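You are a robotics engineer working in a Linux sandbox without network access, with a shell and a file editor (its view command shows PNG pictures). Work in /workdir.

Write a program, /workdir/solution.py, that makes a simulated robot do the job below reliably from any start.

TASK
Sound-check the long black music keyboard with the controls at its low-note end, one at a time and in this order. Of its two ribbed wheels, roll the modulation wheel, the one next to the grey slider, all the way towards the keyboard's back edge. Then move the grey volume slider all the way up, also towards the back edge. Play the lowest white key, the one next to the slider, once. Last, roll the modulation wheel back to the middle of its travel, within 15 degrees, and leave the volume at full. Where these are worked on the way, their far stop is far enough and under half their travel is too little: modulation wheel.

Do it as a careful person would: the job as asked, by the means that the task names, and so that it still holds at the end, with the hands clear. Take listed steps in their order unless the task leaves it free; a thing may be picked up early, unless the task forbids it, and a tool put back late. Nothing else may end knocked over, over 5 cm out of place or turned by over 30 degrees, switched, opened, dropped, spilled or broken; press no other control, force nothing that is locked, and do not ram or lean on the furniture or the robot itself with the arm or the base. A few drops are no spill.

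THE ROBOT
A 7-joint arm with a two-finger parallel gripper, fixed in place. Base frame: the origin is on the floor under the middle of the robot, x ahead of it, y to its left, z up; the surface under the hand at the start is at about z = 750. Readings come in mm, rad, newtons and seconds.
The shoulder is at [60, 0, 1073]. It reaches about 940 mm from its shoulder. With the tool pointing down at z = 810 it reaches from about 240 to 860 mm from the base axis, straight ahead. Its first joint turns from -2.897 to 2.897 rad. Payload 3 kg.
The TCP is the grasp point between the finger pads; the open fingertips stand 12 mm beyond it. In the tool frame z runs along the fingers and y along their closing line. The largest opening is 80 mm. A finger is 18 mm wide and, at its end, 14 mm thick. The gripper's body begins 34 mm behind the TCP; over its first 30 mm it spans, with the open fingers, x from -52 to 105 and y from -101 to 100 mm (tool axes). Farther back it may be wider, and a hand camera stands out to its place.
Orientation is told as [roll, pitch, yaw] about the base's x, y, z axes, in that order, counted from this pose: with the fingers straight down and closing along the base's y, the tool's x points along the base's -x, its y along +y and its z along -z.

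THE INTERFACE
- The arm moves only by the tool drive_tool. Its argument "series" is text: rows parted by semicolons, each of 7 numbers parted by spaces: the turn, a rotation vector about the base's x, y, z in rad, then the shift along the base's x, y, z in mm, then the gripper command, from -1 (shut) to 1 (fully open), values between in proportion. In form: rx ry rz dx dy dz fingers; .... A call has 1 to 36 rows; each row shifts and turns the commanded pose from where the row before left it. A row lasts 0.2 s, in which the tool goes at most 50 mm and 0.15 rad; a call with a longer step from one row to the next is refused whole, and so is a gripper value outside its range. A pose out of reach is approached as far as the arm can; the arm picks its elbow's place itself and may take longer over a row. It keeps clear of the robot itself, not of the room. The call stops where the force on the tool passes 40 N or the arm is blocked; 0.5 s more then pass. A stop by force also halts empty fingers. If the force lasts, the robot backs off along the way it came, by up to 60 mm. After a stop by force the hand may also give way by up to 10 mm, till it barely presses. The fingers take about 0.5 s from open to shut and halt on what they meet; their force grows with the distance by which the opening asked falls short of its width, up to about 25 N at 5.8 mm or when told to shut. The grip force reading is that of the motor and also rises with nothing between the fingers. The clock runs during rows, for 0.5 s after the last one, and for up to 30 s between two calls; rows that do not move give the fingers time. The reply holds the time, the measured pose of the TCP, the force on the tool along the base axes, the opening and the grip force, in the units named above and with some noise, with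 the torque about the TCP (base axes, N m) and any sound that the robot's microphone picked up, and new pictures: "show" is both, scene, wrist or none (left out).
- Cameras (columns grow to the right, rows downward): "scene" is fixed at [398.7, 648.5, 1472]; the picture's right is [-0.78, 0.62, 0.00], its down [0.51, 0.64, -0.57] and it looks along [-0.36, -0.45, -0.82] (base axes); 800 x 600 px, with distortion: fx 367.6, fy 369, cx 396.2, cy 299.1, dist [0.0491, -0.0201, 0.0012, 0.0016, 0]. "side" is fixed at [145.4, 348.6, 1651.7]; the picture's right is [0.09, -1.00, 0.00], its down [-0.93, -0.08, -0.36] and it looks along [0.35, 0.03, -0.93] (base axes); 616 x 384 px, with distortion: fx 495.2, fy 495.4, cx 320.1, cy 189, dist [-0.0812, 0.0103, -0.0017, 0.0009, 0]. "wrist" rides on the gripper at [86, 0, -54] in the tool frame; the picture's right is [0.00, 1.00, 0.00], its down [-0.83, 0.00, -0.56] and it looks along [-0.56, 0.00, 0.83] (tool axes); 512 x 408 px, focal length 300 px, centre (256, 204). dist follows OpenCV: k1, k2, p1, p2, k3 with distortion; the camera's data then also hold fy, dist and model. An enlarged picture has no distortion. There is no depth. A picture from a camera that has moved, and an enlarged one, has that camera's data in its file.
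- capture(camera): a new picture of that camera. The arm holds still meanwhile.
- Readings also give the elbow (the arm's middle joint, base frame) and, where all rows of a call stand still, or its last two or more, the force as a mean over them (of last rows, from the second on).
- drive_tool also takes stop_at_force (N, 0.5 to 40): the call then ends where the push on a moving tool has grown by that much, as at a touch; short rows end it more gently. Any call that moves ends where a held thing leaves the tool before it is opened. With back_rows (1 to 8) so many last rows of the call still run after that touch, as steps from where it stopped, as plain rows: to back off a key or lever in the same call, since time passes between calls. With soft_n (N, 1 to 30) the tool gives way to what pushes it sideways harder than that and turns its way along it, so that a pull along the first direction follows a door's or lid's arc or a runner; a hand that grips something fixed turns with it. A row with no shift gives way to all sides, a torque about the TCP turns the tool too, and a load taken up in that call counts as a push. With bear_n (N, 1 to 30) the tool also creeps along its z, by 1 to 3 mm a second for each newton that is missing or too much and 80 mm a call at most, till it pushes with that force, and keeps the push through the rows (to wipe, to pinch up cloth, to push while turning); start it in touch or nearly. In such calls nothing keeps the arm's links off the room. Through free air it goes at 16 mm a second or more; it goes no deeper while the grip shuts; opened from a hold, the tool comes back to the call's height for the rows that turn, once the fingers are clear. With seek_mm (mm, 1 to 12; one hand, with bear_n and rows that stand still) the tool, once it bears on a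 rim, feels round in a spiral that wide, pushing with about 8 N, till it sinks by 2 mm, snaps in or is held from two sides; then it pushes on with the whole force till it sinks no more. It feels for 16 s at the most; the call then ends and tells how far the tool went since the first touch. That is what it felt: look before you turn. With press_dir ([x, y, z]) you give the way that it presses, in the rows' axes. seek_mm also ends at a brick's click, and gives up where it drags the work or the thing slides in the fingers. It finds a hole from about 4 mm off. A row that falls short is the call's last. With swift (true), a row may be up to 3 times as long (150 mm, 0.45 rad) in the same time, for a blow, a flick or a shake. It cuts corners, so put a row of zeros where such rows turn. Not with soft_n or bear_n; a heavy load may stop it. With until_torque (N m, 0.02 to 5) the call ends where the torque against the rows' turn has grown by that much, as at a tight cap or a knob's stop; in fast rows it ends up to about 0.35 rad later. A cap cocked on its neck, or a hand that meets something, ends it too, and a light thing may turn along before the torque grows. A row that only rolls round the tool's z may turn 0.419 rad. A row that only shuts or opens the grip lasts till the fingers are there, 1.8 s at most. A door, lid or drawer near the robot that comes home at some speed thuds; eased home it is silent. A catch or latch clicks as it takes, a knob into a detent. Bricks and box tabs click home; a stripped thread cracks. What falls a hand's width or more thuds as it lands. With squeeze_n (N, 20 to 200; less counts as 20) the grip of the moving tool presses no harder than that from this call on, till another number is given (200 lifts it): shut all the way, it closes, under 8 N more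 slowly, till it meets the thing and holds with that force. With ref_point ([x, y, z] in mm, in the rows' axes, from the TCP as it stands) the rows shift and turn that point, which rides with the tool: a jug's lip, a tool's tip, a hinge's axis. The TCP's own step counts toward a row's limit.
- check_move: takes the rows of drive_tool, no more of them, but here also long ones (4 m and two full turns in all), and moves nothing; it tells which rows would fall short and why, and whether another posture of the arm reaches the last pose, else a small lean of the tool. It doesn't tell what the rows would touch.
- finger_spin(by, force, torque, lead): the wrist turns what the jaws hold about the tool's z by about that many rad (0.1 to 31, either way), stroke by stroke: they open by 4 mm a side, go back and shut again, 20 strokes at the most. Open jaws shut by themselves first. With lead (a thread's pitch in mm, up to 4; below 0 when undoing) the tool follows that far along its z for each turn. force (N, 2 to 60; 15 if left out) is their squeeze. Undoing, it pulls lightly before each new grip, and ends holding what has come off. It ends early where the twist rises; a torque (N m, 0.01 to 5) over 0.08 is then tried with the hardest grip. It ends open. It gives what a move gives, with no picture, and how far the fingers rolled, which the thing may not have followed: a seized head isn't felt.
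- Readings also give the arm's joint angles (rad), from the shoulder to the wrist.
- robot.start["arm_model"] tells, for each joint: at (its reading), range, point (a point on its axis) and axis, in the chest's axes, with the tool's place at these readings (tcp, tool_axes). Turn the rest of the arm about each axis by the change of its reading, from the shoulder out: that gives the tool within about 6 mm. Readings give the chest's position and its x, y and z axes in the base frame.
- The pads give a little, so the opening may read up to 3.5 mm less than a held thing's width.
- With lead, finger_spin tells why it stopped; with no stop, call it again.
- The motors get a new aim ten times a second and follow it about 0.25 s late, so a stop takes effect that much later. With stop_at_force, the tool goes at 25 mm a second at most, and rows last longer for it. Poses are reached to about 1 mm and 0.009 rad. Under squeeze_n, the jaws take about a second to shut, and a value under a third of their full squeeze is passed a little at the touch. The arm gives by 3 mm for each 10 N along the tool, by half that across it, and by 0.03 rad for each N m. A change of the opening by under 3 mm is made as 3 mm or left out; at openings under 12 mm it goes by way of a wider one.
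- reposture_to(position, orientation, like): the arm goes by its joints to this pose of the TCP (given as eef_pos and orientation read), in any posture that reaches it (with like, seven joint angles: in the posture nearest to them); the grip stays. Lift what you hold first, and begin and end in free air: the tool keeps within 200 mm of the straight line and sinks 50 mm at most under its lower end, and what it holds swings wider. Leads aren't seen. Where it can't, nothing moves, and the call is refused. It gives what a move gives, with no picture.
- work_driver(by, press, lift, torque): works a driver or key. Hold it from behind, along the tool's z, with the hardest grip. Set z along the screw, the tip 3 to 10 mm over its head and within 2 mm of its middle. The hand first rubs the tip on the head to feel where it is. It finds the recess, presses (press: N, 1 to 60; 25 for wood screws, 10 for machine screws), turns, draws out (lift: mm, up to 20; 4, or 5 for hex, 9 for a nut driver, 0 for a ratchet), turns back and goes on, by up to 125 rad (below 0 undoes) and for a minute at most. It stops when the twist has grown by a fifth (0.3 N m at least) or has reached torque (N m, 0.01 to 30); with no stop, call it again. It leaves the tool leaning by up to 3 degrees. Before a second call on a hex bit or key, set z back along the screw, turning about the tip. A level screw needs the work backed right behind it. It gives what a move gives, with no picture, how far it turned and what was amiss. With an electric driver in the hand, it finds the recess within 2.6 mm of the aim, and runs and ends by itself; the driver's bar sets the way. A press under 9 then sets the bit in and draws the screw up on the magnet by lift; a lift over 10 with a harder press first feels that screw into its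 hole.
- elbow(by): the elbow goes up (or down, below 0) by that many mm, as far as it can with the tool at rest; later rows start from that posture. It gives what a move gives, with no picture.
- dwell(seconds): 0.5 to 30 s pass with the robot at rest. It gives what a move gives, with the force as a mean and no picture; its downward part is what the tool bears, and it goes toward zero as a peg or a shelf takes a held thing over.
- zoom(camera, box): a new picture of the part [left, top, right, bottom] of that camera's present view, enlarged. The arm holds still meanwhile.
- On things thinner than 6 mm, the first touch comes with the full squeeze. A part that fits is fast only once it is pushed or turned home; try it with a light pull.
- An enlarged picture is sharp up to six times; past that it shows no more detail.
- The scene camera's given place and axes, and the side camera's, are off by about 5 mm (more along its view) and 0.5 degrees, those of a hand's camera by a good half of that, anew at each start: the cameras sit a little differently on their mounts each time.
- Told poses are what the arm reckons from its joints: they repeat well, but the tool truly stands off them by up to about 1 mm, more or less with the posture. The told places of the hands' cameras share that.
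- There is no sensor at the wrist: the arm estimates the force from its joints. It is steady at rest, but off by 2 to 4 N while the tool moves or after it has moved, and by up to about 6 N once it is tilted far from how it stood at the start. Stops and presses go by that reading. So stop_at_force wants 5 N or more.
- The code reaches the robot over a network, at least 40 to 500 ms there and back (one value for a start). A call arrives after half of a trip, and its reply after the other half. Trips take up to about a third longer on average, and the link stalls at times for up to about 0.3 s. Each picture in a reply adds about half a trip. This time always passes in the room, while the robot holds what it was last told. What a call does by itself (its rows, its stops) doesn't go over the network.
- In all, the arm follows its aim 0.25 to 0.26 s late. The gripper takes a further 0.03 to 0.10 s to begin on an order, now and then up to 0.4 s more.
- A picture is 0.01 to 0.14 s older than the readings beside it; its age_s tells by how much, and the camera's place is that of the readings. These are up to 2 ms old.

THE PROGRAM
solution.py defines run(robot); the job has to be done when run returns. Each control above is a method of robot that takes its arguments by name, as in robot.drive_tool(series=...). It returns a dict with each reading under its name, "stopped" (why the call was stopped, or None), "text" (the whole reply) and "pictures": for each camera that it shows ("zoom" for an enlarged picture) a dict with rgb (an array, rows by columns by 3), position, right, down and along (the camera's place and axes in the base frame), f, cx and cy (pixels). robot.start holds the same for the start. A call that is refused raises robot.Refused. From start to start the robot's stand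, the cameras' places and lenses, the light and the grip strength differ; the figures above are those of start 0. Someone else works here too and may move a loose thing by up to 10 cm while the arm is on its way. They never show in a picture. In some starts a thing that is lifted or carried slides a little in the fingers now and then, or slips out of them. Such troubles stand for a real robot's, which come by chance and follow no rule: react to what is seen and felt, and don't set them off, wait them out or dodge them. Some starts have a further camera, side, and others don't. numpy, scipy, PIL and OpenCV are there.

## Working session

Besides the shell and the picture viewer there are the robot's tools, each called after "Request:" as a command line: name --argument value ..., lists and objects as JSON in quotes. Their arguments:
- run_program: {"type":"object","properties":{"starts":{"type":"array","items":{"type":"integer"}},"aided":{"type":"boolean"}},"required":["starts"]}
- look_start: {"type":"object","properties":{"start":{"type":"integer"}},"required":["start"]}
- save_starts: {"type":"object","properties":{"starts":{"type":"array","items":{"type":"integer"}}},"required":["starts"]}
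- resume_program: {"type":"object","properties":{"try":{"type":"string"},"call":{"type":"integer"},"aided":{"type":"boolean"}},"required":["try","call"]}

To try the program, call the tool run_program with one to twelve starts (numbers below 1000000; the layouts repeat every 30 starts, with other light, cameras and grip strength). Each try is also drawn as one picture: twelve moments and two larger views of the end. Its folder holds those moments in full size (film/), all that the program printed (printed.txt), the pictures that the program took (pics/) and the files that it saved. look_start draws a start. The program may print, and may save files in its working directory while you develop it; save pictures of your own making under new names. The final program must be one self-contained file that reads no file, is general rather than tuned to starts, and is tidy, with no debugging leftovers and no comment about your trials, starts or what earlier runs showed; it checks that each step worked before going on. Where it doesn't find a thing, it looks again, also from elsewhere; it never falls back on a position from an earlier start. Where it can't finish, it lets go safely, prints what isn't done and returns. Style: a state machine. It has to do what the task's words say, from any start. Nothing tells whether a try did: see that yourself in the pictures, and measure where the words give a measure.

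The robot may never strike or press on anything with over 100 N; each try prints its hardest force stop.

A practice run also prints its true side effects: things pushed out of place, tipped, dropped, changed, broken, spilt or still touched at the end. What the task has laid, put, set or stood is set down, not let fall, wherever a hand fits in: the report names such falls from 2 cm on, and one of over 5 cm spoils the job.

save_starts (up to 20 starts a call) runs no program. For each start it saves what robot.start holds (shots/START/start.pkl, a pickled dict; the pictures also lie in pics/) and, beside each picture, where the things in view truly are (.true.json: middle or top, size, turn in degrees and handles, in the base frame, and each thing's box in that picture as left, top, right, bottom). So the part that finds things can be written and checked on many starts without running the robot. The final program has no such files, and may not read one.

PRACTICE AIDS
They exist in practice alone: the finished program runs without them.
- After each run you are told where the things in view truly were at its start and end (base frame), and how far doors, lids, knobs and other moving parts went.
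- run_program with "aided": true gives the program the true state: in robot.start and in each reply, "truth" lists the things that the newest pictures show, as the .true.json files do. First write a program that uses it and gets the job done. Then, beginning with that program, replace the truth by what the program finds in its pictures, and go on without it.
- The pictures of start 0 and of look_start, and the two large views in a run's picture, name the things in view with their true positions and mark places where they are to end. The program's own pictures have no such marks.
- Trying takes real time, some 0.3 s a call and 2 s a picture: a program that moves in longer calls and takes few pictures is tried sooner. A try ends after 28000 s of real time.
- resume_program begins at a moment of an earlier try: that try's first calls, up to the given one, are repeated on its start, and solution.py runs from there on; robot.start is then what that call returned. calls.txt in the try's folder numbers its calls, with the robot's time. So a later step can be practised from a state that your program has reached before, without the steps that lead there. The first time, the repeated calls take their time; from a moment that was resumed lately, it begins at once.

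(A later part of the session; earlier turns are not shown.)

```bash
cd /workdir; cat > tools_mont.py <<'E'
import pickle,sys,json,numpy as np,cv2,os
for s in range(20):
    d=pickle.load(open(f'shots/{s}/start.pkl','rb'))
    t=json.load(open(f'shots/{s}/pics/000_scene.true.json'))['things']
    t2=json.load(open(f'shots/{s}/pics/000_wrist.true.json'))['things']
    print(s,d['eef_pos'],d['orientation'],list(d['pictures']),d['pictures']['scene']['position'],d['pictures']['scene']['along'], d['joint angles'])
    for x in t: print('    ',{k:v for k,v in x.items() if k not in('moves',)})
ims=[cv2.resize(pickle.load(open(f'shots/{s}/start.pkl','rb'))['pictures']['scene']['rgb'][:,:,::-1],(533,400),interpolation=cv2.INTER_AREA) for s in range(20)]
for i,im in enumerate(ims): cv2.putText(im,str(i),(5,25),0,1,(0,255,255),2)
os.makedirs('v',exist_ok=True)
cv2.imwrite('v/m0.png',np.vstack([np.hstack(ims[i*3:i*3+3]) for i in range(3)]))
cv2.imwrite('v/m1.png',np.vstack([np.hstack(ims[9+i*3:9+i*3+3]) for i in range(3)]))
E
python3 tools_mont.py
```

```text
0 [5.1, 498.6, 1066.2] [0.0, 0.002, 0.002] ['scene', 'wrist', 'side'] [ 398.7  648.5 1472. ] [-0.3564 -0.4465 -0.8207] [0.956, -0.171, 0.698, 2.231, 0.129, 1.045, 1.581]
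     {'name': 'modulation wheel', 'centre': [460.0, 467.0, 790.0], 'handles': [[447.0, 454.0, 812.0]], 'axis': [-0.72, 0.69, 0.0], 'pivot': [460.0, 467.0, 790.0], 'now': -0.0, 'shut_open': [0.0, 80.0], 'box': [289, 463, 306, 499]}
     {'name': 'volume slider', 'centre': [482.0, 444.0, 813.0], 'handles': [[482.0, 444.0, 814.0]], 'axis': [0.69, 0.72, 0.03], 'now': 22.0, 'shut_open': [0.0, 44.0], 'box': [271, 473, 282, 480]}
     {'name': 'first octave c key', 'centre': [513.0, 428.0, 799.0], 'handles': [[489.0, 401.0, 805.0]], 'axis': [0.72, -0.69, 0.0], 'pivot': [582.0, 514.0, 799.0], 'now': -0.0, 'shut_open': [0.0, 3.0], 'box': [238, 443, 273, 537]}
     {'name': 'usb stick', 'centre': [275.0, 651.0, 754.0], 'size': [19.0, 9.0, 54.0], 'yaw': 25.0, 'tilt': 90, 'foot_top_z': [750.0, 759.0], 'box': [436, 490, 468, 516]}
1 [135.1, 365.0, 988.0] [0.0, 0.0, 0.0] ['scene', 'wrist', 'side'] [ 399.1  498.6 1311.8] [-0.2618 -0.3961 -0.8801] [1.361, -0.419, 0.007, 2.737, 0.003, 0.824, 1.365]
     {'name': 'modulation wheel', 'centre': [531.0, 396.0, 790.0], 'handles': [[518.0, 383.0, 812.0]], 'axis': [-0.72, 0.69, 0.0], 'pivot': [531.0, 397.0, 790.0], 'now': -0.0, 'shut_open': [0.0, 80.0], 'box': [260, 452, 286, 502]}
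     {'name': 'volume slider', 'centre': [553.0, 374.0, 813.0], 'handles': [[553.0, 374.0, 814.0]], 'axis': [0.69, 0.72, 0.03], 'now': 22.0, 'shut_open': [0.0, 44.0], 'box': [239, 465, 254, 475]}
     {'name': 'first octave c key', 'centre': [583.0, 358.0, 799.0], 'handles': [[560.0, 330.0, 805.0]], 'axis': [0.72, -0.69, 0.0], 'pivot': [652.0, 444.0, 799.0], 'now': -0.0, 'shut_open': [0.0, 3.0], 'box': [191, 424, 248, 544]}
     {'name': 'usb stick', 'centre': [346.0, 580.0, 754.0], 'size': [19.0, 9.0, 54.0], 'yaw': 25.0, 'tilt': 90, 'foot_top_z': [750.0, 759.0], 'box': [445, 503, 487, 540]}
     {'name': 'microphone receiver', 'centre': [423.0, 522.0, 754.0], 'size': [19.0, 9.0, 54.0], 'yaw': 40.0, 'tilt': 90, 'foot_top_z': [750.0, 759.0], 'box': [374, 502, 415, 529]}
     {'name': 'usb stick', 'centre': [365.0, 620.0, 754.0], 'size': [19.0, 9.0, 54.0], 'yaw': 33.0, 'tilt': 90, 'foot_top_z': [750.0, 759.0], 'box': [452, 545, 497, 581]}
     {'name': 'pitch wheel', 'centre': [509.0, 417.0, 790.0], 'handles': [[509.0, 417.0, 819.0]], 'axis': [-0.72, 0.69, 0.0], 'pivot': [509.0, 417.0, 790.0], 'now': -0.0, 'shut_open': [-40.0, 40.0], 'box': [283, 456, 308, 507]}
     {'name': 'usb dock', 'centre': [297.0, 693.0, 764.0], 'size': [70.0, 70.0, 28.0], 'yaw': -45.0, 'tilt': 0, 'foot_top_z': [750.0, 778.0], 'box': [525, 549, 592, 612]}
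     {'name': 'usb stick', 'centre': [412.0, 617.0, 754.0], 'size': [19.0, 9.0, 54.0], 'yaw': 55.0, 'tilt': 90, 'foot_top_z': [750.0, 759.0], 'box': [422, 576, 467, 599]}
2 [353.6, 332.2, 1045.6] [0.0, 0.002, 0.0] ['scene', 'wrist', 'side'] [  52.2 -498.2 1472.7] [ 0.6168  0.5091 -0.6003] [0.92, -0.283, -0.07, 2.447, -0.023, 0.977, 0.866]
     {'name': 'modulation wheel', 'centre': [495.0, 432.0, 790.0], 'handles': [[482.0, 419.0, 812.0]], 'axis': [-0.72, 0.69, 0.0], 'pivot': [495.0, 432.0, 790.0], 'now': -0.0, 'shut_open': [0.0, 80.0], 'box': [245, 279, 253, 290]}
     {'name': 'volume slider', 'centre': [518.0, 409.0, 813.0], 'handles': [[518.0, 409.0, 814.0]], 'axis': [0.69, 0.72, 0.03], 'now': 22.0, 'shut_open': [0.0, 44.0], 'box': [257, 279, 262, 284]}
     {'name': 'first octave c key', 'centre': [548.0, 393.0, 799.0], 'handles': [[524.0, 366.0, 805.0]], 'axis': [0.72, -0.69, 0.0], 'pivot': [617.0, 479.0, 799.0], 'now': -0.0, 'shut_open': [0.0, 3.0], 'box': [266, 268, 276, 296]}
     {'name': 'pitch wheel', 'centre': [474.0, 453.0, 790.0], 'handles': [[474.0, 453.0, 819.0]], 'axis': [-0.72, 0.69, 0.0], 'pivot': [474.0, 453.0, 790.0], 'now': -0.0, 'shut_open': [-40.0, 40.0], 'box': [234, 280, 242, 291]}
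     {'name': 'first octave d key', 'centre': [568.0, 376.0, 799.0], 'handles': [[542.0, 349.0, 805.0]], 'axis': [0.72, -0.69, 0.0], 'pivot': [617.0, 479.0, 799.0], 'now': -0.0, 'shut_open': [0.0, 3.0], 'box': [275, 267, 286, 295]}
     {'name': 'octave down button', 'centre': [515.0, 496.0, 807.0], 'handles': [[515.0, 496.0, 810.0]], 'axis': [0.02, 0.02, -1.0], 'now': -0.0, 'shut_open': [0.0, 2.0]}
     {'name': 'octave up button', 'centre': [537.0, 475.0, 807.0], 'handles': [[537.0, 475.0, 810.0]], 'axis': [0.02, 0.02, -1.0], 'now': -0.0, 'shut_open': [0.0, 2.0]}
     {'name': 'midi keyboard power switch', 'centre': [560.0, 453.0, 808.0], 'handles': [[555.0, 448.0, 810.0]], 'axis': [0.72, -0.69, 0.0], 'pivot': [560.0, 453.0, 807.0], 'now': 10.0, 'shut_open': [-10.0, 10.0], 'box': [261, 269, 265, 274]}
     {'name': 'first octave c sharp key', 'centre': [579.0, 409.0, 804.0], 'handles': [[563.0, 392.0, 816.0]], 'axis': [0.72, -0.69, 0.0], 'pivot': [617.0, 479.0, 799.0], 'now': -0.0, 'shut_open': [0.0, 3.0], 'box': [274, 265, 281, 283]}
     {'name': 'first octave e key', 'centre': [586.0, 357.0, 799.0], 'handles': [[559.0, 332.0, 805.0]], 'axis': [0.72, -0.69, 0.0], 'pivot': [617.0, 479.0, 799.0], 'now': -0.0, 'shut_open': [0.0, 3.0], 'box': [284, 267, 295, 294]}
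     {'name': 'first octave f key', 'centre': [599.0, 343.0, 799.0], 'handles': [[576.0, 316.0, 805.0]], 'axis': [0.72, -0.69, 0.0], 'pivot': [617.0, 479.0, 799.0], 'now': -0.0, 'shut_open': [0.0, 3.0], 'box': [291, 267, 302, 294]}
     {'name': 'first octave d sharp key', 'centre': [600.0, 389.0, 804.0], 'handles': [[584.0, 372.0, 816.0]], 'axis': [0.72, -0.69, 0.0], 'pivot': [617.0, 479.0, 799.0], 'now': -0.0, 'shut_open': [0.0, 3.0], 'box': [284, 264, 291, 283]}
     {'name': 'first octave g key', 'centre': [618.0, 326.0, 799.0], 'handles': [[594.0, 299.0, 805.0]], 'axis': [0.72, -0.69, 0.0], 'pivot': [617.0, 479.0, 799.0], 'now': -0.0, 'shut_open': [0.0, 3.0], 'box': [300, 266, 310, 294]}
     {'name': 'microphone receiver', 'centre': [388.0, 558.0, 754.0], 'size': [19.0, 9.0, 54.0], 'yaw': 40.0, 'tilt': 90, 'foot_top_z': [750.0, 759.0], 'box': [187, 296, 207, 302]}
     {'name': 'first octave f sharp key', 'centre': [630.0, 360.0, 804.0], 'handles': [[614.0, 343.0, 815.0]], 'axis': [0.72, -0.69, 0.0], 'pivot': [617.0, 479.0, 799.0], 'now': -0.0, 'shut_open': [0.0, 3.0], 'box': [299, 264, 304, 283]}
     {'name': 'first octave a key', 'centre': [637.0, 308.0, 799.0], 'handles': [[611.0, 283.0, 805.0]], 'axis': [0.72, -0.69, 0.0], 'pivot': [617.0, 479.0, 799.0], 'now': -0.0, 'shut_open': [0.0, 3.0], 'box': [309, 265, 318, 293]}
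3 [71.4, 458.4, 1001.8] [0.0, 0.0, -0.002] ['scene', 'wrist', 'side'] [ 399.2 -497.5 1472.4] [-0.228   0.7037 -0.673 ] [1.136, -0.19, 0.407, 2.459, 0.098, 0.859, 1.473]
     {'name': 'modulation wheel', 'centre': [460.0, 467.0, 790.0], 'handles': [[447.0, 454.0, 812.0]], 'axis': [-0.72, 0.69, 0.0], 'pivot': [460.0, 467.0, 790.0], 'now': -0.0, 'shut_open': [0.0, 80.0], 'box': [508, 251, 525, 260]}
     {'name': 'volume slider', 'centre': [482.0, 444.0, 813.0], 'handles': [[482.0, 444.0, 814.0]], 'axis': [0.69, 0.72, 0.03], 'now': 22.0, 'shut_open': [0.0, 44.0], 'box': [522, 256, 528, 263]}
     {'name': 'first octave c key', 'centre': [513.0, 428.0, 799.0], 'handles': [[489.0, 401.0, 805.0]], 'axis': [0.72, -0.69, 0.0], 'pivot': [582.0, 514.0, 799.0], 'now': -0.0, 'shut_open': [0.0, 3.0], 'box': [516, 258, 553, 279]}
     {'name': 'usb stick', 'centre': [275.0, 651.0, 754.0], 'size': [19.0, 9.0, 54.0], 'yaw': 25.0, 'tilt': 90, 'foot_top_z': [750.0, 759.0], 'box': [459, 223, 468, 233]}
     {'name': 'microphone receiver', 'centre': [353.0, 593.0, 754.0], 'size': [19.0, 9.0, 54.0], 'yaw': 40.0, 'tilt': 90, 'foot_top_z': [750.0, 759.0], 'box': [477, 236, 490, 246]}
     {'name': 'usb stick', 'centre': [295.0, 691.0, 754.0], 'size': [19.0, 9.0, 54.0], 'yaw': 33.0, 'tilt': 90, 'foot_top_z': [750.0, 759.0], 'box': [466, 218, 477, 228]}
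     {'name': 'usb dock', 'centre': [226.0, 764.0, 764.0], 'size': [70.0, 70.0, 28.0], 'yaw': -45.0, 'tilt': 0, 'foot_top_z': [750.0, 778.0], 'box': [443, 199, 469, 216]}
     {'name': 'pitch wheel', 'centre': [438.0, 488.0, 790.0], 'handles': [[439.0, 488.0, 819.0]], 'axis': [-0.72, 0.69, 0.0], 'pivot': [439.0, 488.0, 790.0], 'now': -0.0, 'shut_open': [-40.0, 40.0], 'box': [502, 244, 518, 255]}
     {'name': 'usb stick', 'centre': [341.0, 688.0, 754.0], 'size': [19.0, 9.0, 54.0], 'yaw': 55.0, 'tilt': 90, 'foot_top_z': [750.0, 759.0], 'box': [477, 221, 492, 230]}
4 [63.2, 397.3, 1049.8] [0.0, 0.0, 0.002] ['scene', 'wrist', 'side'] [ 400.4 -646.7 1473.7] [ 0.1018  0.9381 -0.331 ] [1.173, -0.468, 0.372, 2.573, 0.194, 1.018, 1.405]
     {'name': 'modulation wheel', 'centre': [530.0, 397.0, 790.0], 'handles': [[518.0, 383.0, 812.0]], 'axis': [-0.72, 0.69, 0.0], 'pivot': [531.0, 397.0, 790.0], 'now': -0.0, 'shut_open': [0.0, 80.0], 'box': [393, 382, 406, 392]}
     {'name': 'volume slider', 'centre': [553.0, 374.0, 813.0], 'handles': [[553.0, 374.0, 814.0]], 'axis': [0.69, 0.72, 0.03], 'now': 22.0, 'shut_open': [0.0, 44.0], 'box': [405, 385, 410, 391]}
     {'name': 'first octave c key', 'centre': [583.0, 358.0, 799.0], 'handles': [[560.0, 330.0, 805.0]], 'axis': [0.72, -0.69, 0.0], 'pivot': [652.0, 444.0, 799.0], 'now': -0.0, 'shut_open': [0.0, 3.0], 'box': [404, 382, 430, 406]}
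     {'name': 'usb stick', 'centre': [346.0, 581.0, 754.0], 'size': [19.0, 9.0, 54.0], 'yaw': 25.0, 'tilt': 90, 'foot_top_z': [750.0, 759.0], 'box': [339, 370, 349, 379]}
5 [550.2, -12.2, 1022.8] [0.0, 0.0, 0.0] ['scene', 'wrist', 'side'] [ 401.3  498.  1312.2] [ 0.3646 -0.5674 -0.7383] [0.023, -0.112, -0.047, 2.332, -0.007, 0.922, -0.019]
     {'name': 'modulation wheel', 'centre': [495.0, 432.0, 790.0], 'handles': [[483.0, 418.0, 812.0]], 'axis': [-0.72, 0.69, 0.0], 'pivot': [496.0, 432.0, 790.0], 'now': -0.0, 'shut_open': [0.0, 80.0], 'box': [339, 500, 385, 528]}
     {'name': 'volume slider', 'centre': [518.0, 409.0, 813.0], 'handles': [[518.0, 409.0, 814.0]], 'axis': [0.69, 0.72, 0.03], 'now': 22.0, 'shut_open': [0.0, 44.0], 'box': [353, 475, 362, 490]}
     {'name': 'first octave c key', 'centre': [548.0, 393.0, 799.0], 'handles': [[525.0, 365.0, 805.0]], 'axis': [0.72, -0.69, 0.0], 'pivot': [617.0, 479.0, 799.0], 'now': -0.0, 'shut_open': [0.0, 3.0], 'box': [291, 440, 391, 483]}
     {'name': 'second octave a key', 'centre': [758.0, 192.0, 799.0], 'handles': [[732.0, 166.0, 805.0]], 'axis': [0.72, -0.69, 0.0], 'pivot': [617.0, 479.0, 799.0], 'now': -0.0, 'shut_open': [0.0, 3.0], 'box': [286, 293, 357, 309]}
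     {'name': 'second octave g key', 'centre': [739.0, 210.0, 799.0], 'handles': [[715.0, 183.0, 805.0]], 'axis': [0.72, -0.69, 0.0], 'pivot': [617.0, 479.0, 799.0], 'now': -0.0, 'shut_open': [0.0, 3.0], 'box': [286, 301, 359, 320]}
     {'name': 'second octave b key', 'centre': [775.0, 173.0, 799.0], 'handles': [[749.0, 150.0, 805.0]], 'axis': [0.72, -0.69, 0.0], 'pivot': [617.0, 479.0, 799.0], 'now': -0.0, 'shut_open': [0.0, 3.0], 'box': [285, 284, 355, 298]}
     {'name': 'second octave f key', 'centre': [720.0, 226.0, 799.0], 'handles': [[698.0, 200.0, 805.0]], 'axis': [0.72, -0.69, 0.0], 'pivot': [617.0, 479.0, 799.0], 'now': -0.0, 'shut_open': [0.0, 3.0], 'box': [286, 311, 361, 335]}
     {'name': 'third octave c key', 'centre': [790.0, 161.0, 799.0], 'handles': [[767.0, 133.0, 805.0]], 'axis': [0.72, -0.69, 0.0], 'pivot': [617.0, 479.0, 799.0], 'now': -0.0, 'shut_open': [0.0, 3.0], 'box': [285, 276, 353, 296]}
     {'name': 'second octave e key', 'centre': [707.0, 241.0, 799.0], 'handles': [[680.0, 216.0, 805.0]], 'axis': [0.72, -0.69, 0.0], 'pivot': [617.0, 479.0, 799.0], 'now': -0.0, 'shut_open': [0.0, 3.0], 'box': [286, 321, 364, 339]}
     {'name': 'third octave d key', 'centre': [810.0, 144.0, 799.0], 'handles': [[784.0, 117.0, 805.0]], 'axis': [0.72, -0.69, 0.0], 'pivot': [617.0, 479.0, 799.0], 'now': -0.0, 'shut_open': [0.0, 3.0], 'box': [284, 268, 351, 282]}
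     {'name': 'second octave d key', 'centre': [689.0, 260.0, 799.0], 'handles': [[663.0, 233.0, 805.0]], 'axis': [0.72, -0.69, 0.0], 'pivot': [617.0, 479.0, 799.0], 'now': -0.0, 'shut_open': [0.0, 3.0], 'box': [287, 332, 366, 353]}
     {'name': 'third octave e key', 'centre': [828.0, 125.0, 799.0], 'handles': [[801.0, 100.0, 805.0]], 'axis': [0.72, -0.69, 0.0], 'pivot': [617.0, 479.0, 799.0], 'now': -0.0, 'shut_open': [0.0, 3.0], 'box': [284, 260, 349, 273]}
     {'name': 'second octave c key', 'centre': [669.0, 277.0, 799.0], 'handles': [[646.0, 249.0, 805.0]], 'axis': [0.72, -0.69, 0.0], 'pivot': [617.0, 479.0, 799.0], 'now': -0.0, 'shut_open': [0.0, 3.0], 'box': [288, 343, 368, 370]}
     {'name': 'third octave f key', 'centre': [841.0, 110.0, 799.0], 'handles': [[819.0, 83.0, 805.0]], 'axis': [0.72, -0.69, 0.0], 'pivot': [617.0, 479.0, 799.0], 'now': -0.0, 'shut_open': [0.0, 3.0], 'box': [283, 253, 348, 270]}
     {'name': 'first octave b key', 'centre': [654.0, 289.0, 799.0], 'handles': [[628.0, 266.0, 805.0]], 'axis': [0.72, -0.69, 0.0], 'pivot': [617.0, 479.0, 799.0], 'now': -0.0, 'shut_open': [0.0, 3.0], 'box': [288, 354, 371, 375]}
     {'name': 'second octave g sharp key', 'centre': [771.0, 224.0, 804.0], 'handles': [[755.0, 208.0, 815.0]], 'axis': [0.72, -0.69, 0.0], 'pivot': [617.0, 479.0, 799.0], 'now': -0.0, 'shut_open': [0.0, 3.0], 'box': [284, 302, 331, 317]}
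6 [247.0, 345.0, 1041.4] [0.0, 0.0, 0.0] ['scene', 'wrist', 'side'] [  50.4  647.9 1472. ] [ 0.1191 -0.5936 -0.7959] [1.07, -0.442, 0.003, 2.604, 0.002, 0.979, 1.072]
     {'name': 'modulation wheel', 'centre': [460.0, 467.0, 790.0], 'handles': [[447.0, 454.0, 812.0]], 'axis': [-0.72, 0.69, 0.0], 'pivot': [460.0, 467.0, 790.0], 'now': -0.0, 'shut_open': [0.0, 80.0], 'box': [176, 393, 208, 415]}
     {'name': 'volume slider', 'centre': [482.0, 444.0, 813.0], 'handles': [[482.0, 444.0, 814.0]], 'axis': [0.69, 0.72, 0.03], 'now': 22.0, 'shut_open': [0.0, 44.0], 'box': [181, 383, 190, 393]}
     {'name': 'first octave c key', 'centre': [513.0, 428.0, 799.0], 'handles': [[489.0, 401.0, 805.0]], 'axis': [0.72, -0.69, 0.0], 'pivot': [582.0, 514.0, 799.0], 'now': -0.0, 'shut_open': [0.0, 3.0], 'box': [135, 359, 209, 405]}
     {'name': 'pitch wheel', 'centre': [438.0, 488.0, 790.0], 'handles': [[439.0, 488.0, 819.0]], 'axis': [-0.72, 0.69, 0.0], 'pivot': [439.0, 488.0, 790.0], 'now': -0.0, 'shut_open': [-40.0, 40.0], 'box': [181, 407, 214, 429]}
     {'name': 'octave down button', 'centre': [480.0, 531.0, 807.0], 'handles': [[480.0, 531.0, 810.0]], 'axis': [0.02, 0.02, -1.0], 'now': -0.0, 'shut_open': [0.0, 2.0], 'box': [155, 431, 164, 442]}
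     {'name': 'first octave d key', 'centre': [532.0, 411.0, 799.0], 'handles': [[506.0, 384.0, 805.0]], 'axis': [0.72, -0.69, 0.0], 'pivot': [582.0, 514.0, 799.0], 'now': -0.0, 'shut_open': [0.0, 3.0], 'box': [131, 350, 206, 390]}
     {'name': 'octave up button', 'centre': [502.0, 511.0, 807.0], 'handles': [[502.0, 511.0, 810.0]], 'axis': [0.02, 0.02, -1.0], 'now': -0.0, 'shut_open': [0.0, 2.0], 'box': [151, 417, 160, 428]}
< truncated lines 73-214 >
...e': [634.0, 307.0, 799.0], 'handles': [[612.0, 281.0, 805.0]], 'axis': [0.72, -0.69, 0.0], 'pivot': [652.0, 444.0, 799.0], 'now': -0.0, 'shut_open': [0.0, 3.0], 'box': [427, 269, 438, 292]}
     {'name': 'second octave g key', 'centre': [775.0, 175.0, 799.0], 'handles': [[750.0, 148.0, 805.0]], 'axis': [0.72, -0.69, 0.0], 'pivot': [652.0, 444.0, 799.0], 'now': -0.0, 'shut_open': [0.0, 3.0], 'box': [485, 277, 494, 301]}
     {'name': 'first octave e key', 'centre': [621.0, 322.0, 799.0], 'handles': [[594.0, 297.0, 805.0]], 'axis': [0.72, -0.69, 0.0], 'pivot': [652.0, 444.0, 799.0], 'now': -0.0, 'shut_open': [0.0, 3.0], 'box': [420, 268, 434, 291]}
     {'name': 'second octave c sharp key', 'centre': [735.0, 257.0, 804.0], 'handles': [[720.0, 241.0, 815.0]], 'axis': [0.72, -0.69, 0.0], 'pivot': [652.0, 444.0, 799.0], 'now': -0.0, 'shut_open': [0.0, 3.0], 'box': [462, 271, 469, 286]}
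     {'name': 'first octave a sharp key', 'centre': [705.0, 286.0, 804.0], 'handles': [[689.0, 270.0, 815.0]], 'axis': [0.72, -0.69, 0.0], 'pivot': [652.0, 444.0, 799.0], 'now': -0.0, 'shut_open': [0.0, 3.0], 'box': [450, 270, 457, 285]}
     {'name': 'second octave a key', 'centre': [793.0, 157.0, 799.0], 'handles': [[767.0, 131.0, 805.0]], 'axis': [0.72, -0.69, 0.0], 'pivot': [652.0, 444.0, 799.0], 'now': -0.0, 'shut_open': [0.0, 3.0], 'box': [493, 278, 502, 302]}
16 [256.4, 422.8, 1090.7] [0.002, -0.002, 0.003] ['scene', 'wrist', 'side'] [ 398.7  498.7 1311.8] [-0.3444 -0.3608 -0.8667] [1.126, -0.26, 0.01, 2.306, 0.002, 1.094, 1.131]
     {'name': 'modulation wheel', 'centre': [495.0, 432.0, 790.0], 'handles': [[482.0, 419.0, 812.0]], 'axis': [-0.72, 0.69, 0.0], 'pivot': [495.0, 432.0, 790.0], 'now': -0.0, 'shut_open': [0.0, 80.0], 'box': [307, 470, 324, 517]}
     {'name': 'volume slider', 'centre': [518.0, 409.0, 813.0], 'handles': [[518.0, 409.0, 814.0]], 'axis': [0.69, 0.72, 0.03], 'now': 22.0, 'shut_open': [0.0, 44.0], 'box': [284, 489, 297, 498]}
     {'name': 'first octave c key', 'centre': [548.0, 393.0, 799.0], 'handles': [[524.0, 366.0, 805.0]], 'axis': [0.72, -0.69, 0.0], 'pivot': [617.0, 479.0, 799.0], 'now': -0.0, 'shut_open': [0.0, 3.0], 'box': [251, 454, 284, 573]}
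     {'name': 'pitch wheel', 'centre': [474.0, 453.0, 790.0], 'handles': [[474.0, 453.0, 819.0]], 'axis': [-0.72, 0.69, 0.0], 'pivot': [474.0, 453.0, 790.0], 'now': -0.0, 'shut_open': [-40.0, 40.0], 'box': [329, 470, 345, 517]}
     {'name': 'microphone receiver', 'centre': [388.0, 558.0, 754.0], 'size': [19.0, 9.0, 54.0], 'yaw': 40.0, 'tilt': 90, 'foot_top_z': [750.0, 759.0], 'box': [411, 494, 447, 514]}
     {'name': 'usb stick', 'centre': [310.0, 616.0, 754.0], 'size': [19.0, 9.0, 54.0], 'yaw': 25.0, 'tilt': 90, 'foot_top_z': [750.0, 759.0], 'box': [472, 481, 510, 508]}
     {'name': 'octave down button', 'centre': [515.0, 496.0, 807.0], 'handles': [[515.0, 496.0, 810.0]], 'axis': [0.02, 0.02, -1.0], 'now': -0.0, 'shut_open': [0.0, 2.0], 'box': [323, 545, 338, 555]}
     {'name': 'octave up button', 'centre': [537.0, 475.0, 807.0], 'handles': [[537.0, 475.0, 810.0]], 'axis': [0.02, 0.02, -1.0], 'now': -0.0, 'shut_open': [0.0, 2.0], 'box': [300, 545, 315, 556]}
     {'name': 'usb stick', 'centre': [330.0, 656.0, 754.0], 'size': [19.0, 9.0, 54.0], 'yaw': 33.0, 'tilt': 90, 'foot_top_z': [750.0, 759.0], 'box': [486, 518, 526, 542]}
     {'name': 'midi keyboard power switch', 'centre': [560.0, 453.0, 808.0], 'handles': [[555.0, 448.0, 810.0]], 'axis': [0.72, -0.69, 0.0], 'pivot': [560.0, 453.0, 807.0], 'now': 10.0, 'shut_open': [-10.0, 10.0], 'box': [276, 541, 289, 561]}
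     {'name': 'usb stick', 'centre': [376.0, 653.0, 754.0], 'size': [19.0, 9.0, 54.0], 'yaw': 55.0, 'tilt': 90, 'foot_top_z': [750.0, 759.0], 'box': [464, 547, 505, 572]}
     {'name': 'usb stick', 'centre': [421.0, 632.0, 754.0], 'size': [19.0, 9.0, 54.0], 'yaw': 17.0, 'tilt': 90, 'foot_top_z': [750.0, 759.0], 'box': [432, 554, 473, 593]}
     {'name': 'first octave d key', 'centre': [568.0, 376.0, 799.0], 'handles': [[542.0, 349.0, 805.0]], 'axis': [0.72, -0.69, 0.0], 'pivot': [617.0, 479.0, 799.0], 'now': -0.0, 'shut_open': [0.0, 3.0], 'box': [228, 454, 267, 573]}
     {'name': 'first octave c sharp key', 'centre': [579.0, 409.0, 804.0], 'handles': [[563.0, 392.0, 816.0]], 'axis': [0.72, -0.69, 0.0], 'pivot': [617.0, 479.0, 799.0], 'now': -0.0, 'shut_open': [0.0, 3.0], 'box': [238, 493, 266, 575]}
     {'name': 'first octave e key', 'centre': [586.0, 357.0, 799.0], 'handles': [[559.0, 332.0, 805.0]], 'axis': [0.72, -0.69, 0.0], 'pivot': [617.0, 479.0, 799.0], 'now': -0.0, 'shut_open': [0.0, 3.0], 'box': [206, 454, 251, 573]}
     {'name': 'usb dock', 'centre': [261.0, 728.0, 764.0], 'size': [70.0, 70.0, 28.0], 'yaw': -45.0, 'tilt': 0, 'foot_top_z': [750.0, 778.0], 'box': [546, 505, 615, 572]}
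17 [371.9, 369.5, 1013.5] [0.0, 0.0, 0.002] ['scene', 'wrist', 'side'] [ 219.5 -496.6 1313.8] [-0.1528  0.9442 -0.2917] [0.855, -0.119, 0.016, 2.365, 0.002, 0.895, 0.867]
     {'name': 'modulation wheel', 'centre': [531.0, 396.0, 790.0], 'handles': [[518.0, 383.0, 812.0]], 'axis': [-0.72, 0.69, 0.0], 'pivot': [531.0, 397.0, 790.0], 'now': -0.0, 'shut_open': [0.0, 80.0], 'box': [560, 383, 574, 395]}
     {'name': 'volume slider', 'centre': [553.0, 374.0, 813.0], 'handles': [[553.0, 374.0, 814.0]], 'axis': [0.69, 0.72, 0.03], 'now': 22.0, 'shut_open': [0.0, 44.0], 'box': [576, 389, 584, 396]}
     {'name': 'first octave c key', 'centre': [583.0, 358.0, 799.0], 'handles': [[560.0, 330.0, 805.0]], 'axis': [0.72, -0.69, 0.0], 'pivot': [652.0, 444.0, 799.0], 'now': -0.0, 'shut_open': [0.0, 3.0], 'box': [579, 388, 609, 415]}
     {'name': 'pitch wheel', 'centre': [509.0, 417.0, 790.0], 'handles': [[509.0, 417.0, 819.0]], 'axis': [-0.72, 0.69, 0.0], 'pivot': [509.0, 417.0, 790.0], 'now': -0.0, 'shut_open': [-40.0, 40.0], 'box': [549, 378, 563, 390]}
     {'name': 'octave down button', 'centre': [551.0, 461.0, 807.0], 'handles': [[551.0, 461.0, 810.0]], 'axis': [0.02, 0.02, -1.0], 'now': -0.0, 'shut_open': [0.0, 2.0], 'box': [564, 374, 572, 379]}
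     {'name': 'octave up button', 'centre': [572.0, 440.0, 807.0], 'handles': [[572.0, 440.0, 810.0]], 'axis': [0.02, 0.02, -1.0], 'now': -0.0, 'shut_open': [0.0, 2.0], 'box': [575, 379, 583, 383]}
     {'name': 'microphone receiver', 'centre': [423.0, 522.0, 754.0], 'size': [19.0, 9.0, 54.0], 'yaw': 40.0, 'tilt': 90, 'foot_top_z': [750.0, 759.0], 'box': [507, 374, 524, 384]}
     {'name': 'midi keyboard power switch', 'centre': [595.0, 418.0, 808.0], 'handles': [[590.0, 412.0, 810.0]], 'axis': [0.72, -0.69, 0.0], 'pivot': [595.0, 418.0, 807.0], 'now': 10.0, 'shut_open': [-10.0, 10.0], 'box': [588, 383, 595, 388]}
     {'name': 'first octave d key', 'centre': [603.0, 341.0, 799.0], 'handles': [[577.0, 313.0, 805.0]], 'axis': [0.72, -0.69, 0.0], 'pivot': [652.0, 444.0, 799.0], 'now': -0.0, 'shut_open': [0.0, 3.0], 'box': [589, 393, 622, 420]}
     {'name': 'first octave c sharp key', 'centre': [614.0, 373.0, 804.0], 'handles': [[599.0, 357.0, 816.0]], 'axis': [0.72, -0.69, 0.0], 'pivot': [652.0, 444.0, 799.0], 'now': -0.0, 'shut_open': [0.0, 3.0], 'box': [596, 388, 616, 405]}
     {'name': 'first octave e key', 'centre': [621.0, 322.0, 799.0], 'handles': [[594.0, 297.0, 805.0]], 'axis': [0.72, -0.69, 0.0], 'pivot': [652.0, 444.0, 799.0], 'now': -0.0, 'shut_open': [0.0, 3.0], 'box': [600, 398, 635, 425]}
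     {'name': 'usb stick', 'centre': [346.0, 580.0, 754.0], 'size': [19.0, 9.0, 54.0], 'yaw': 25.0, 'tilt': 90, 'foot_top_z': [750.0, 759.0], 'box': [481, 363, 494, 373]}
     {'name': 'first octave d sharp key', 'centre': [635.0, 353.0, 804.0], 'handles': [[619.0, 337.0, 816.0]], 'axis': [0.72, -0.69, 0.0], 'pivot': [652.0, 444.0, 799.0], 'now': -0.0, 'shut_open': [0.0, 3.0], 'box': [608, 393, 629, 411]}
     {'name': 'first octave f key', 'centre': [634.0, 307.0, 799.0], 'handles': [[612.0, 280.0, 805.0]], 'axis': [0.72, -0.69, 0.0], 'pivot': [652.0, 444.0, 799.0], 'now': -0.0, 'shut_open': [0.0, 3.0], 'box': [612, 402, 640, 430]}
     {'name': 'usb stick', 'centre': [457.0, 597.0, 754.0], 'size': [19.0, 9.0, 54.0], 'yaw': 17.0, 'tilt': 90, 'foot_top_z': [750.0, 759.0], 'box': [516, 363, 528, 373]}
     {'name': 'usb stick', 'centre': [365.0, 620.0, 754.0], 'size': [19.0, 9.0, 54.0], 'yaw': 33.0, 'tilt': 90, 'foot_top_z': [750.0, 759.0], 'box': [486, 358, 499, 367]}
18 [370.7, 115.5, 1076.5] [0.0, 0.0, 0.002] ['scene', 'wrist', 'side'] [  52.7  500.  1312.6] [ 0.7677 -0.01   -0.6407] [0.97, -0.817, -0.545, 2.679, -0.412, 1.229, 0.723]
     {'name': 'modulation wheel', 'centre': [495.0, 432.0, 790.0], 'handles': [[482.0, 419.0, 812.0]], 'axis': [-0.72, 0.69, 0.0], 'pivot': [495.0, 432.0, 790.0], 'now': -0.0, 'shut_open': [0.0, 80.0], 'box': [410, 345, 433, 363]}
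     {'name': 'volume slider', 'centre': [518.0, 409.0, 813.0], 'handles': [[518.0, 409.0, 814.0]], 'axis': [0.69, 0.72, 0.03], 'now': 22.0, 'shut_open': [0.0, 44.0], 'box': [428, 339, 435, 347]}
     {'name': 'first octave c key', 'centre': [548.0, 393.0, 799.0], 'handles': [[524.0, 366.0, 805.0]], 'axis': [0.72, -0.69, 0.0], 'pivot': [617.0, 479.0, 799.0], 'now': -0.0, 'shut_open': [0.0, 3.0], 'box': [409, 319, 462, 352]}
     {'name': 'first octave f key', 'centre': [599.0, 343.0, 799.0], 'handles': [[576.0, 316.0, 805.0]], 'axis': [0.72, -0.69, 0.0], 'pivot': [617.0, 479.0, 799.0], 'now': -0.0, 'shut_open': [0.0, 3.0], 'box': [428, 304, 480, 334]}
     {'name': 'first octave e key', 'centre': [586.0, 357.0, 799.0], 'handles': [[559.0, 332.0, 805.0]], 'axis': [0.72, -0.69, 0.0], 'pivot': [617.0, 479.0, 799.0], 'now': -0.0, 'shut_open': [0.0, 3.0], 'box': [426, 307, 474, 340]}
     {'name': 'first octave g key', 'centre': [618.0, 326.0, 799.0], 'handles': [[594.0, 299.0, 805.0]], 'axis': [0.72, -0.69, 0.0], 'pivot': [617.0, 479.0, 799.0], 'now': -0.0, 'shut_open': [0.0, 3.0], 'box': [437, 299, 485, 328]}
     {'name': 'first octave d key', 'centre': [568.0, 376.0, 799.0], 'handles': [[542.0, 349.0, 805.0]], 'axis': [0.72, -0.69, 0.0], 'pivot': [617.0, 479.0, 799.0], 'now': -0.0, 'shut_open': [0.0, 3.0], 'box': [419, 312, 469, 346]}
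     {'name': 'first octave a key', 'centre': [637.0, 308.0, 799.0], 'handles': [[611.0, 283.0, 805.0]], 'axis': [0.72, -0.69, 0.0], 'pivot': [617.0, 479.0, 799.0], 'now': -0.0, 'shut_open': [0.0, 3.0], 'box': [445, 294, 491, 323]}
     {'name': 'first octave b key', 'centre': [654.0, 290.0, 799.0], 'handles': [[628.0, 266.0, 805.0]], 'axis': [0.72, -0.69, 0.0], 'pivot': [617.0, 479.0, 799.0], 'now': -0.0, 'shut_open': [0.0, 3.0], 'box': [450, 289, 496, 318]}
     {'name': 'second octave c key', 'centre': [669.0, 277.0, 799.0], 'handles': [[646.0, 250.0, 805.0]], 'axis': [0.72, -0.69, 0.0], 'pivot': [617.0, 479.0, 799.0], 'now': -0.0, 'shut_open': [0.0, 3.0], 'box': [451, 287, 501, 313]}
     {'name': 'second octave d key', 'centre': [689.0, 260.0, 799.0], 'handles': [[663.0, 233.0, 805.0]], 'axis': [0.72, -0.69, 0.0], 'pivot': [617.0, 479.0, 799.0], 'now': -0.0, 'shut_open': [0.0, 3.0], 'box': [459, 283, 505, 308]}
     {'name': 'first octave f sharp key', 'centre': [630.0, 360.0, 804.0], 'handles': [[614.0, 343.0, 815.0]], 'axis': [0.72, -0.69, 0.0], 'pivot': [617.0, 479.0, 799.0], 'now': -0.0, 'shut_open': [0.0, 3.0], 'box': [432, 299, 462, 320]}
     {'name': 'first octave d sharp key', 'centre': [600.0, 389.0, 804.0], 'handles': [[584.0, 372.0, 816.0]], 'axis': [0.72, -0.69, 0.0], 'pivot': [617.0, 479.0, 799.0], 'now': -0.0, 'shut_open': [0.0, 3.0], 'box': [422, 307, 452, 329]}
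19 [318.2, 374.6, 998.8] [0.0, 0.0, -0.002] ['scene', 'wrist', 'side'] [  51.7 -647.7 1472.7] [ 0.4851  0.6483 -0.5869] [0.951, -0.178, 0.016, 2.473, 0.003, 0.846, 0.965]
     {'name': 'modulation wheel', 'centre': [531.0, 396.0, 790.0], 'handles': [[518.0, 383.0, 812.0]], 'axis': [-0.72, 0.69, 0.0], 'pivot': [531.0, 397.0, 790.0], 'now': -0.0, 'shut_open': [0.0, 80.0], 'box': [338, 268, 344, 275]}
     {'name': 'volume slider', 'centre': [553.0, 374.0, 813.0], 'handles': [[553.0, 374.0, 814.0]], 'axis': [0.69, 0.72, 0.03], 'now': 22.0, 'shut_open': [0.0, 44.0]}
     {'name': 'first octave c key', 'centre': [583.0, 358.0, 799.0], 'handles': [[560.0, 330.0, 805.0]], 'axis': [0.72, -0.69, 0.0], 'pivot': [652.0, 444.0, 799.0], 'now': -0.0, 'shut_open': [0.0, 3.0], 'box': [351, 263, 361, 281]}
     {'name': 'pitch wheel', 'centre': [509.0, 417.0, 790.0], 'handles': [[509.0, 417.0, 819.0]], 'axis': [-0.72, 0.69, 0.0], 'pivot': [509.0, 417.0, 790.0], 'now': -0.0, 'shut_open': [-40.0, 40.0], 'box': [331, 268, 337, 275]}
     {'name': 'microphone receiver', 'centre': [423.0, 522.0, 754.0], 'size': [19.0, 9.0, 54.0], 'yaw': 40.0, 'tilt': 90, 'foot_top_z': [750.0, 759.0], 'box': [300, 275, 313, 280]}
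     {'name': 'octave down button', 'centre': [551.0, 461.0, 807.0], 'handles': [[551.0, 461.0, 810.0]], 'axis': [0.02, 0.02, -1.0], 'now': -0.0, 'shut_open': [0.0, 2.0]}
     {'name': 'usb stick', 'centre': [346.0, 580.0, 754.0], 'size': [19.0, 9.0, 54.0], 'yaw': 25.0, 'tilt': 90, 'foot_top_z': [750.0, 759.0], 'box': [280, 275, 291, 280]}
     {'name': 'octave up button', 'centre': [572.0, 440.0, 807.0], 'handles': [[572.0, 440.0, 810.0]], 'axis': [0.02, 0.02, -1.0], 'now': -0.0, 'shut_open': [0.0, 2.0]}
     {'name': 'midi keyboard power switch', 'centre': [595.0, 418.0, 808.0], 'handles': [[590.0, 412.0, 810.0]], 'axis': [0.72, -0.69, 0.0], 'pivot': [595.0, 418.0, 807.0], 'now': 10.0, 'shut_open': [-10.0, 10.0]}
     {'name': 'usb stick', 'centre': [365.0, 620.0, 754.0], 'size': [19.0, 9.0, 54.0], 'yaw': 33.0, 'tilt': 90, 'foot_top_z': [750.0, 759.0], 'box': [280, 270, 292, 275]}
     {'name': 'first octave d key', 'centre': [603.0, 341.0, 799.0], 'handles': [[577.0, 313.0, 805.0]], 'axis': [0.72, -0.69, 0.0], 'pivot': [652.0, 444.0, 799.0], 'now': -0.0, 'shut_open': [0.0, 3.0], 'box': [357, 264, 367, 281]}
     {'name': 'first octave c sharp key', 'centre': [614.0, 373.0, 804.0], 'handles': [[599.0, 357.0, 816.0]], 'axis': [0.72, -0.69, 0.0], 'pivot': [652.0, 444.0, 799.0], 'now': -0.0, 'shut_open': [0.0, 3.0], 'box': [358, 261, 364, 274]}
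     {'name': 'usb stick', 'centre': [412.0, 617.0, 754.0], 'size': [19.0, 9.0, 54.0], 'yaw': 55.0, 'tilt': 90, 'foot_top_z': [750.0, 759.0], 'box': [290, 268, 303, 271]}
     {'name': 'usb stick', 'centre': [457.0, 597.0, 754.0], 'size': [19.0, 9.0, 54.0], 'yaw': 17.0, 'tilt': 90, 'foot_top_z': [750.0, 759.0], 'box': [302, 265, 313, 271]}
     {'name': 'first octave e key', 'centre': [621.0, 322.0, 799.0], 'handles': [[594.0, 297.0, 805.0]], 'axis': [0.72, -0.69, 0.0], 'pivot': [652.0, 444.0, 799.0], 'now': -0.0, 'shut_open': [0.0, 3.0], 'box': [363, 264, 374, 282]}
     {'name': 'first octave d sharp key', 'centre': [635.0, 353.0, 804.0], 'handles': [[619.0, 337.0, 816.0]], 'axis': [0.72, -0.69, 0.0], 'pivot': [652.0, 444.0, 799.0], 'now': -0.0, 'shut_open': [0.0, 3.0], 'box': [364, 262, 370, 274]}
```

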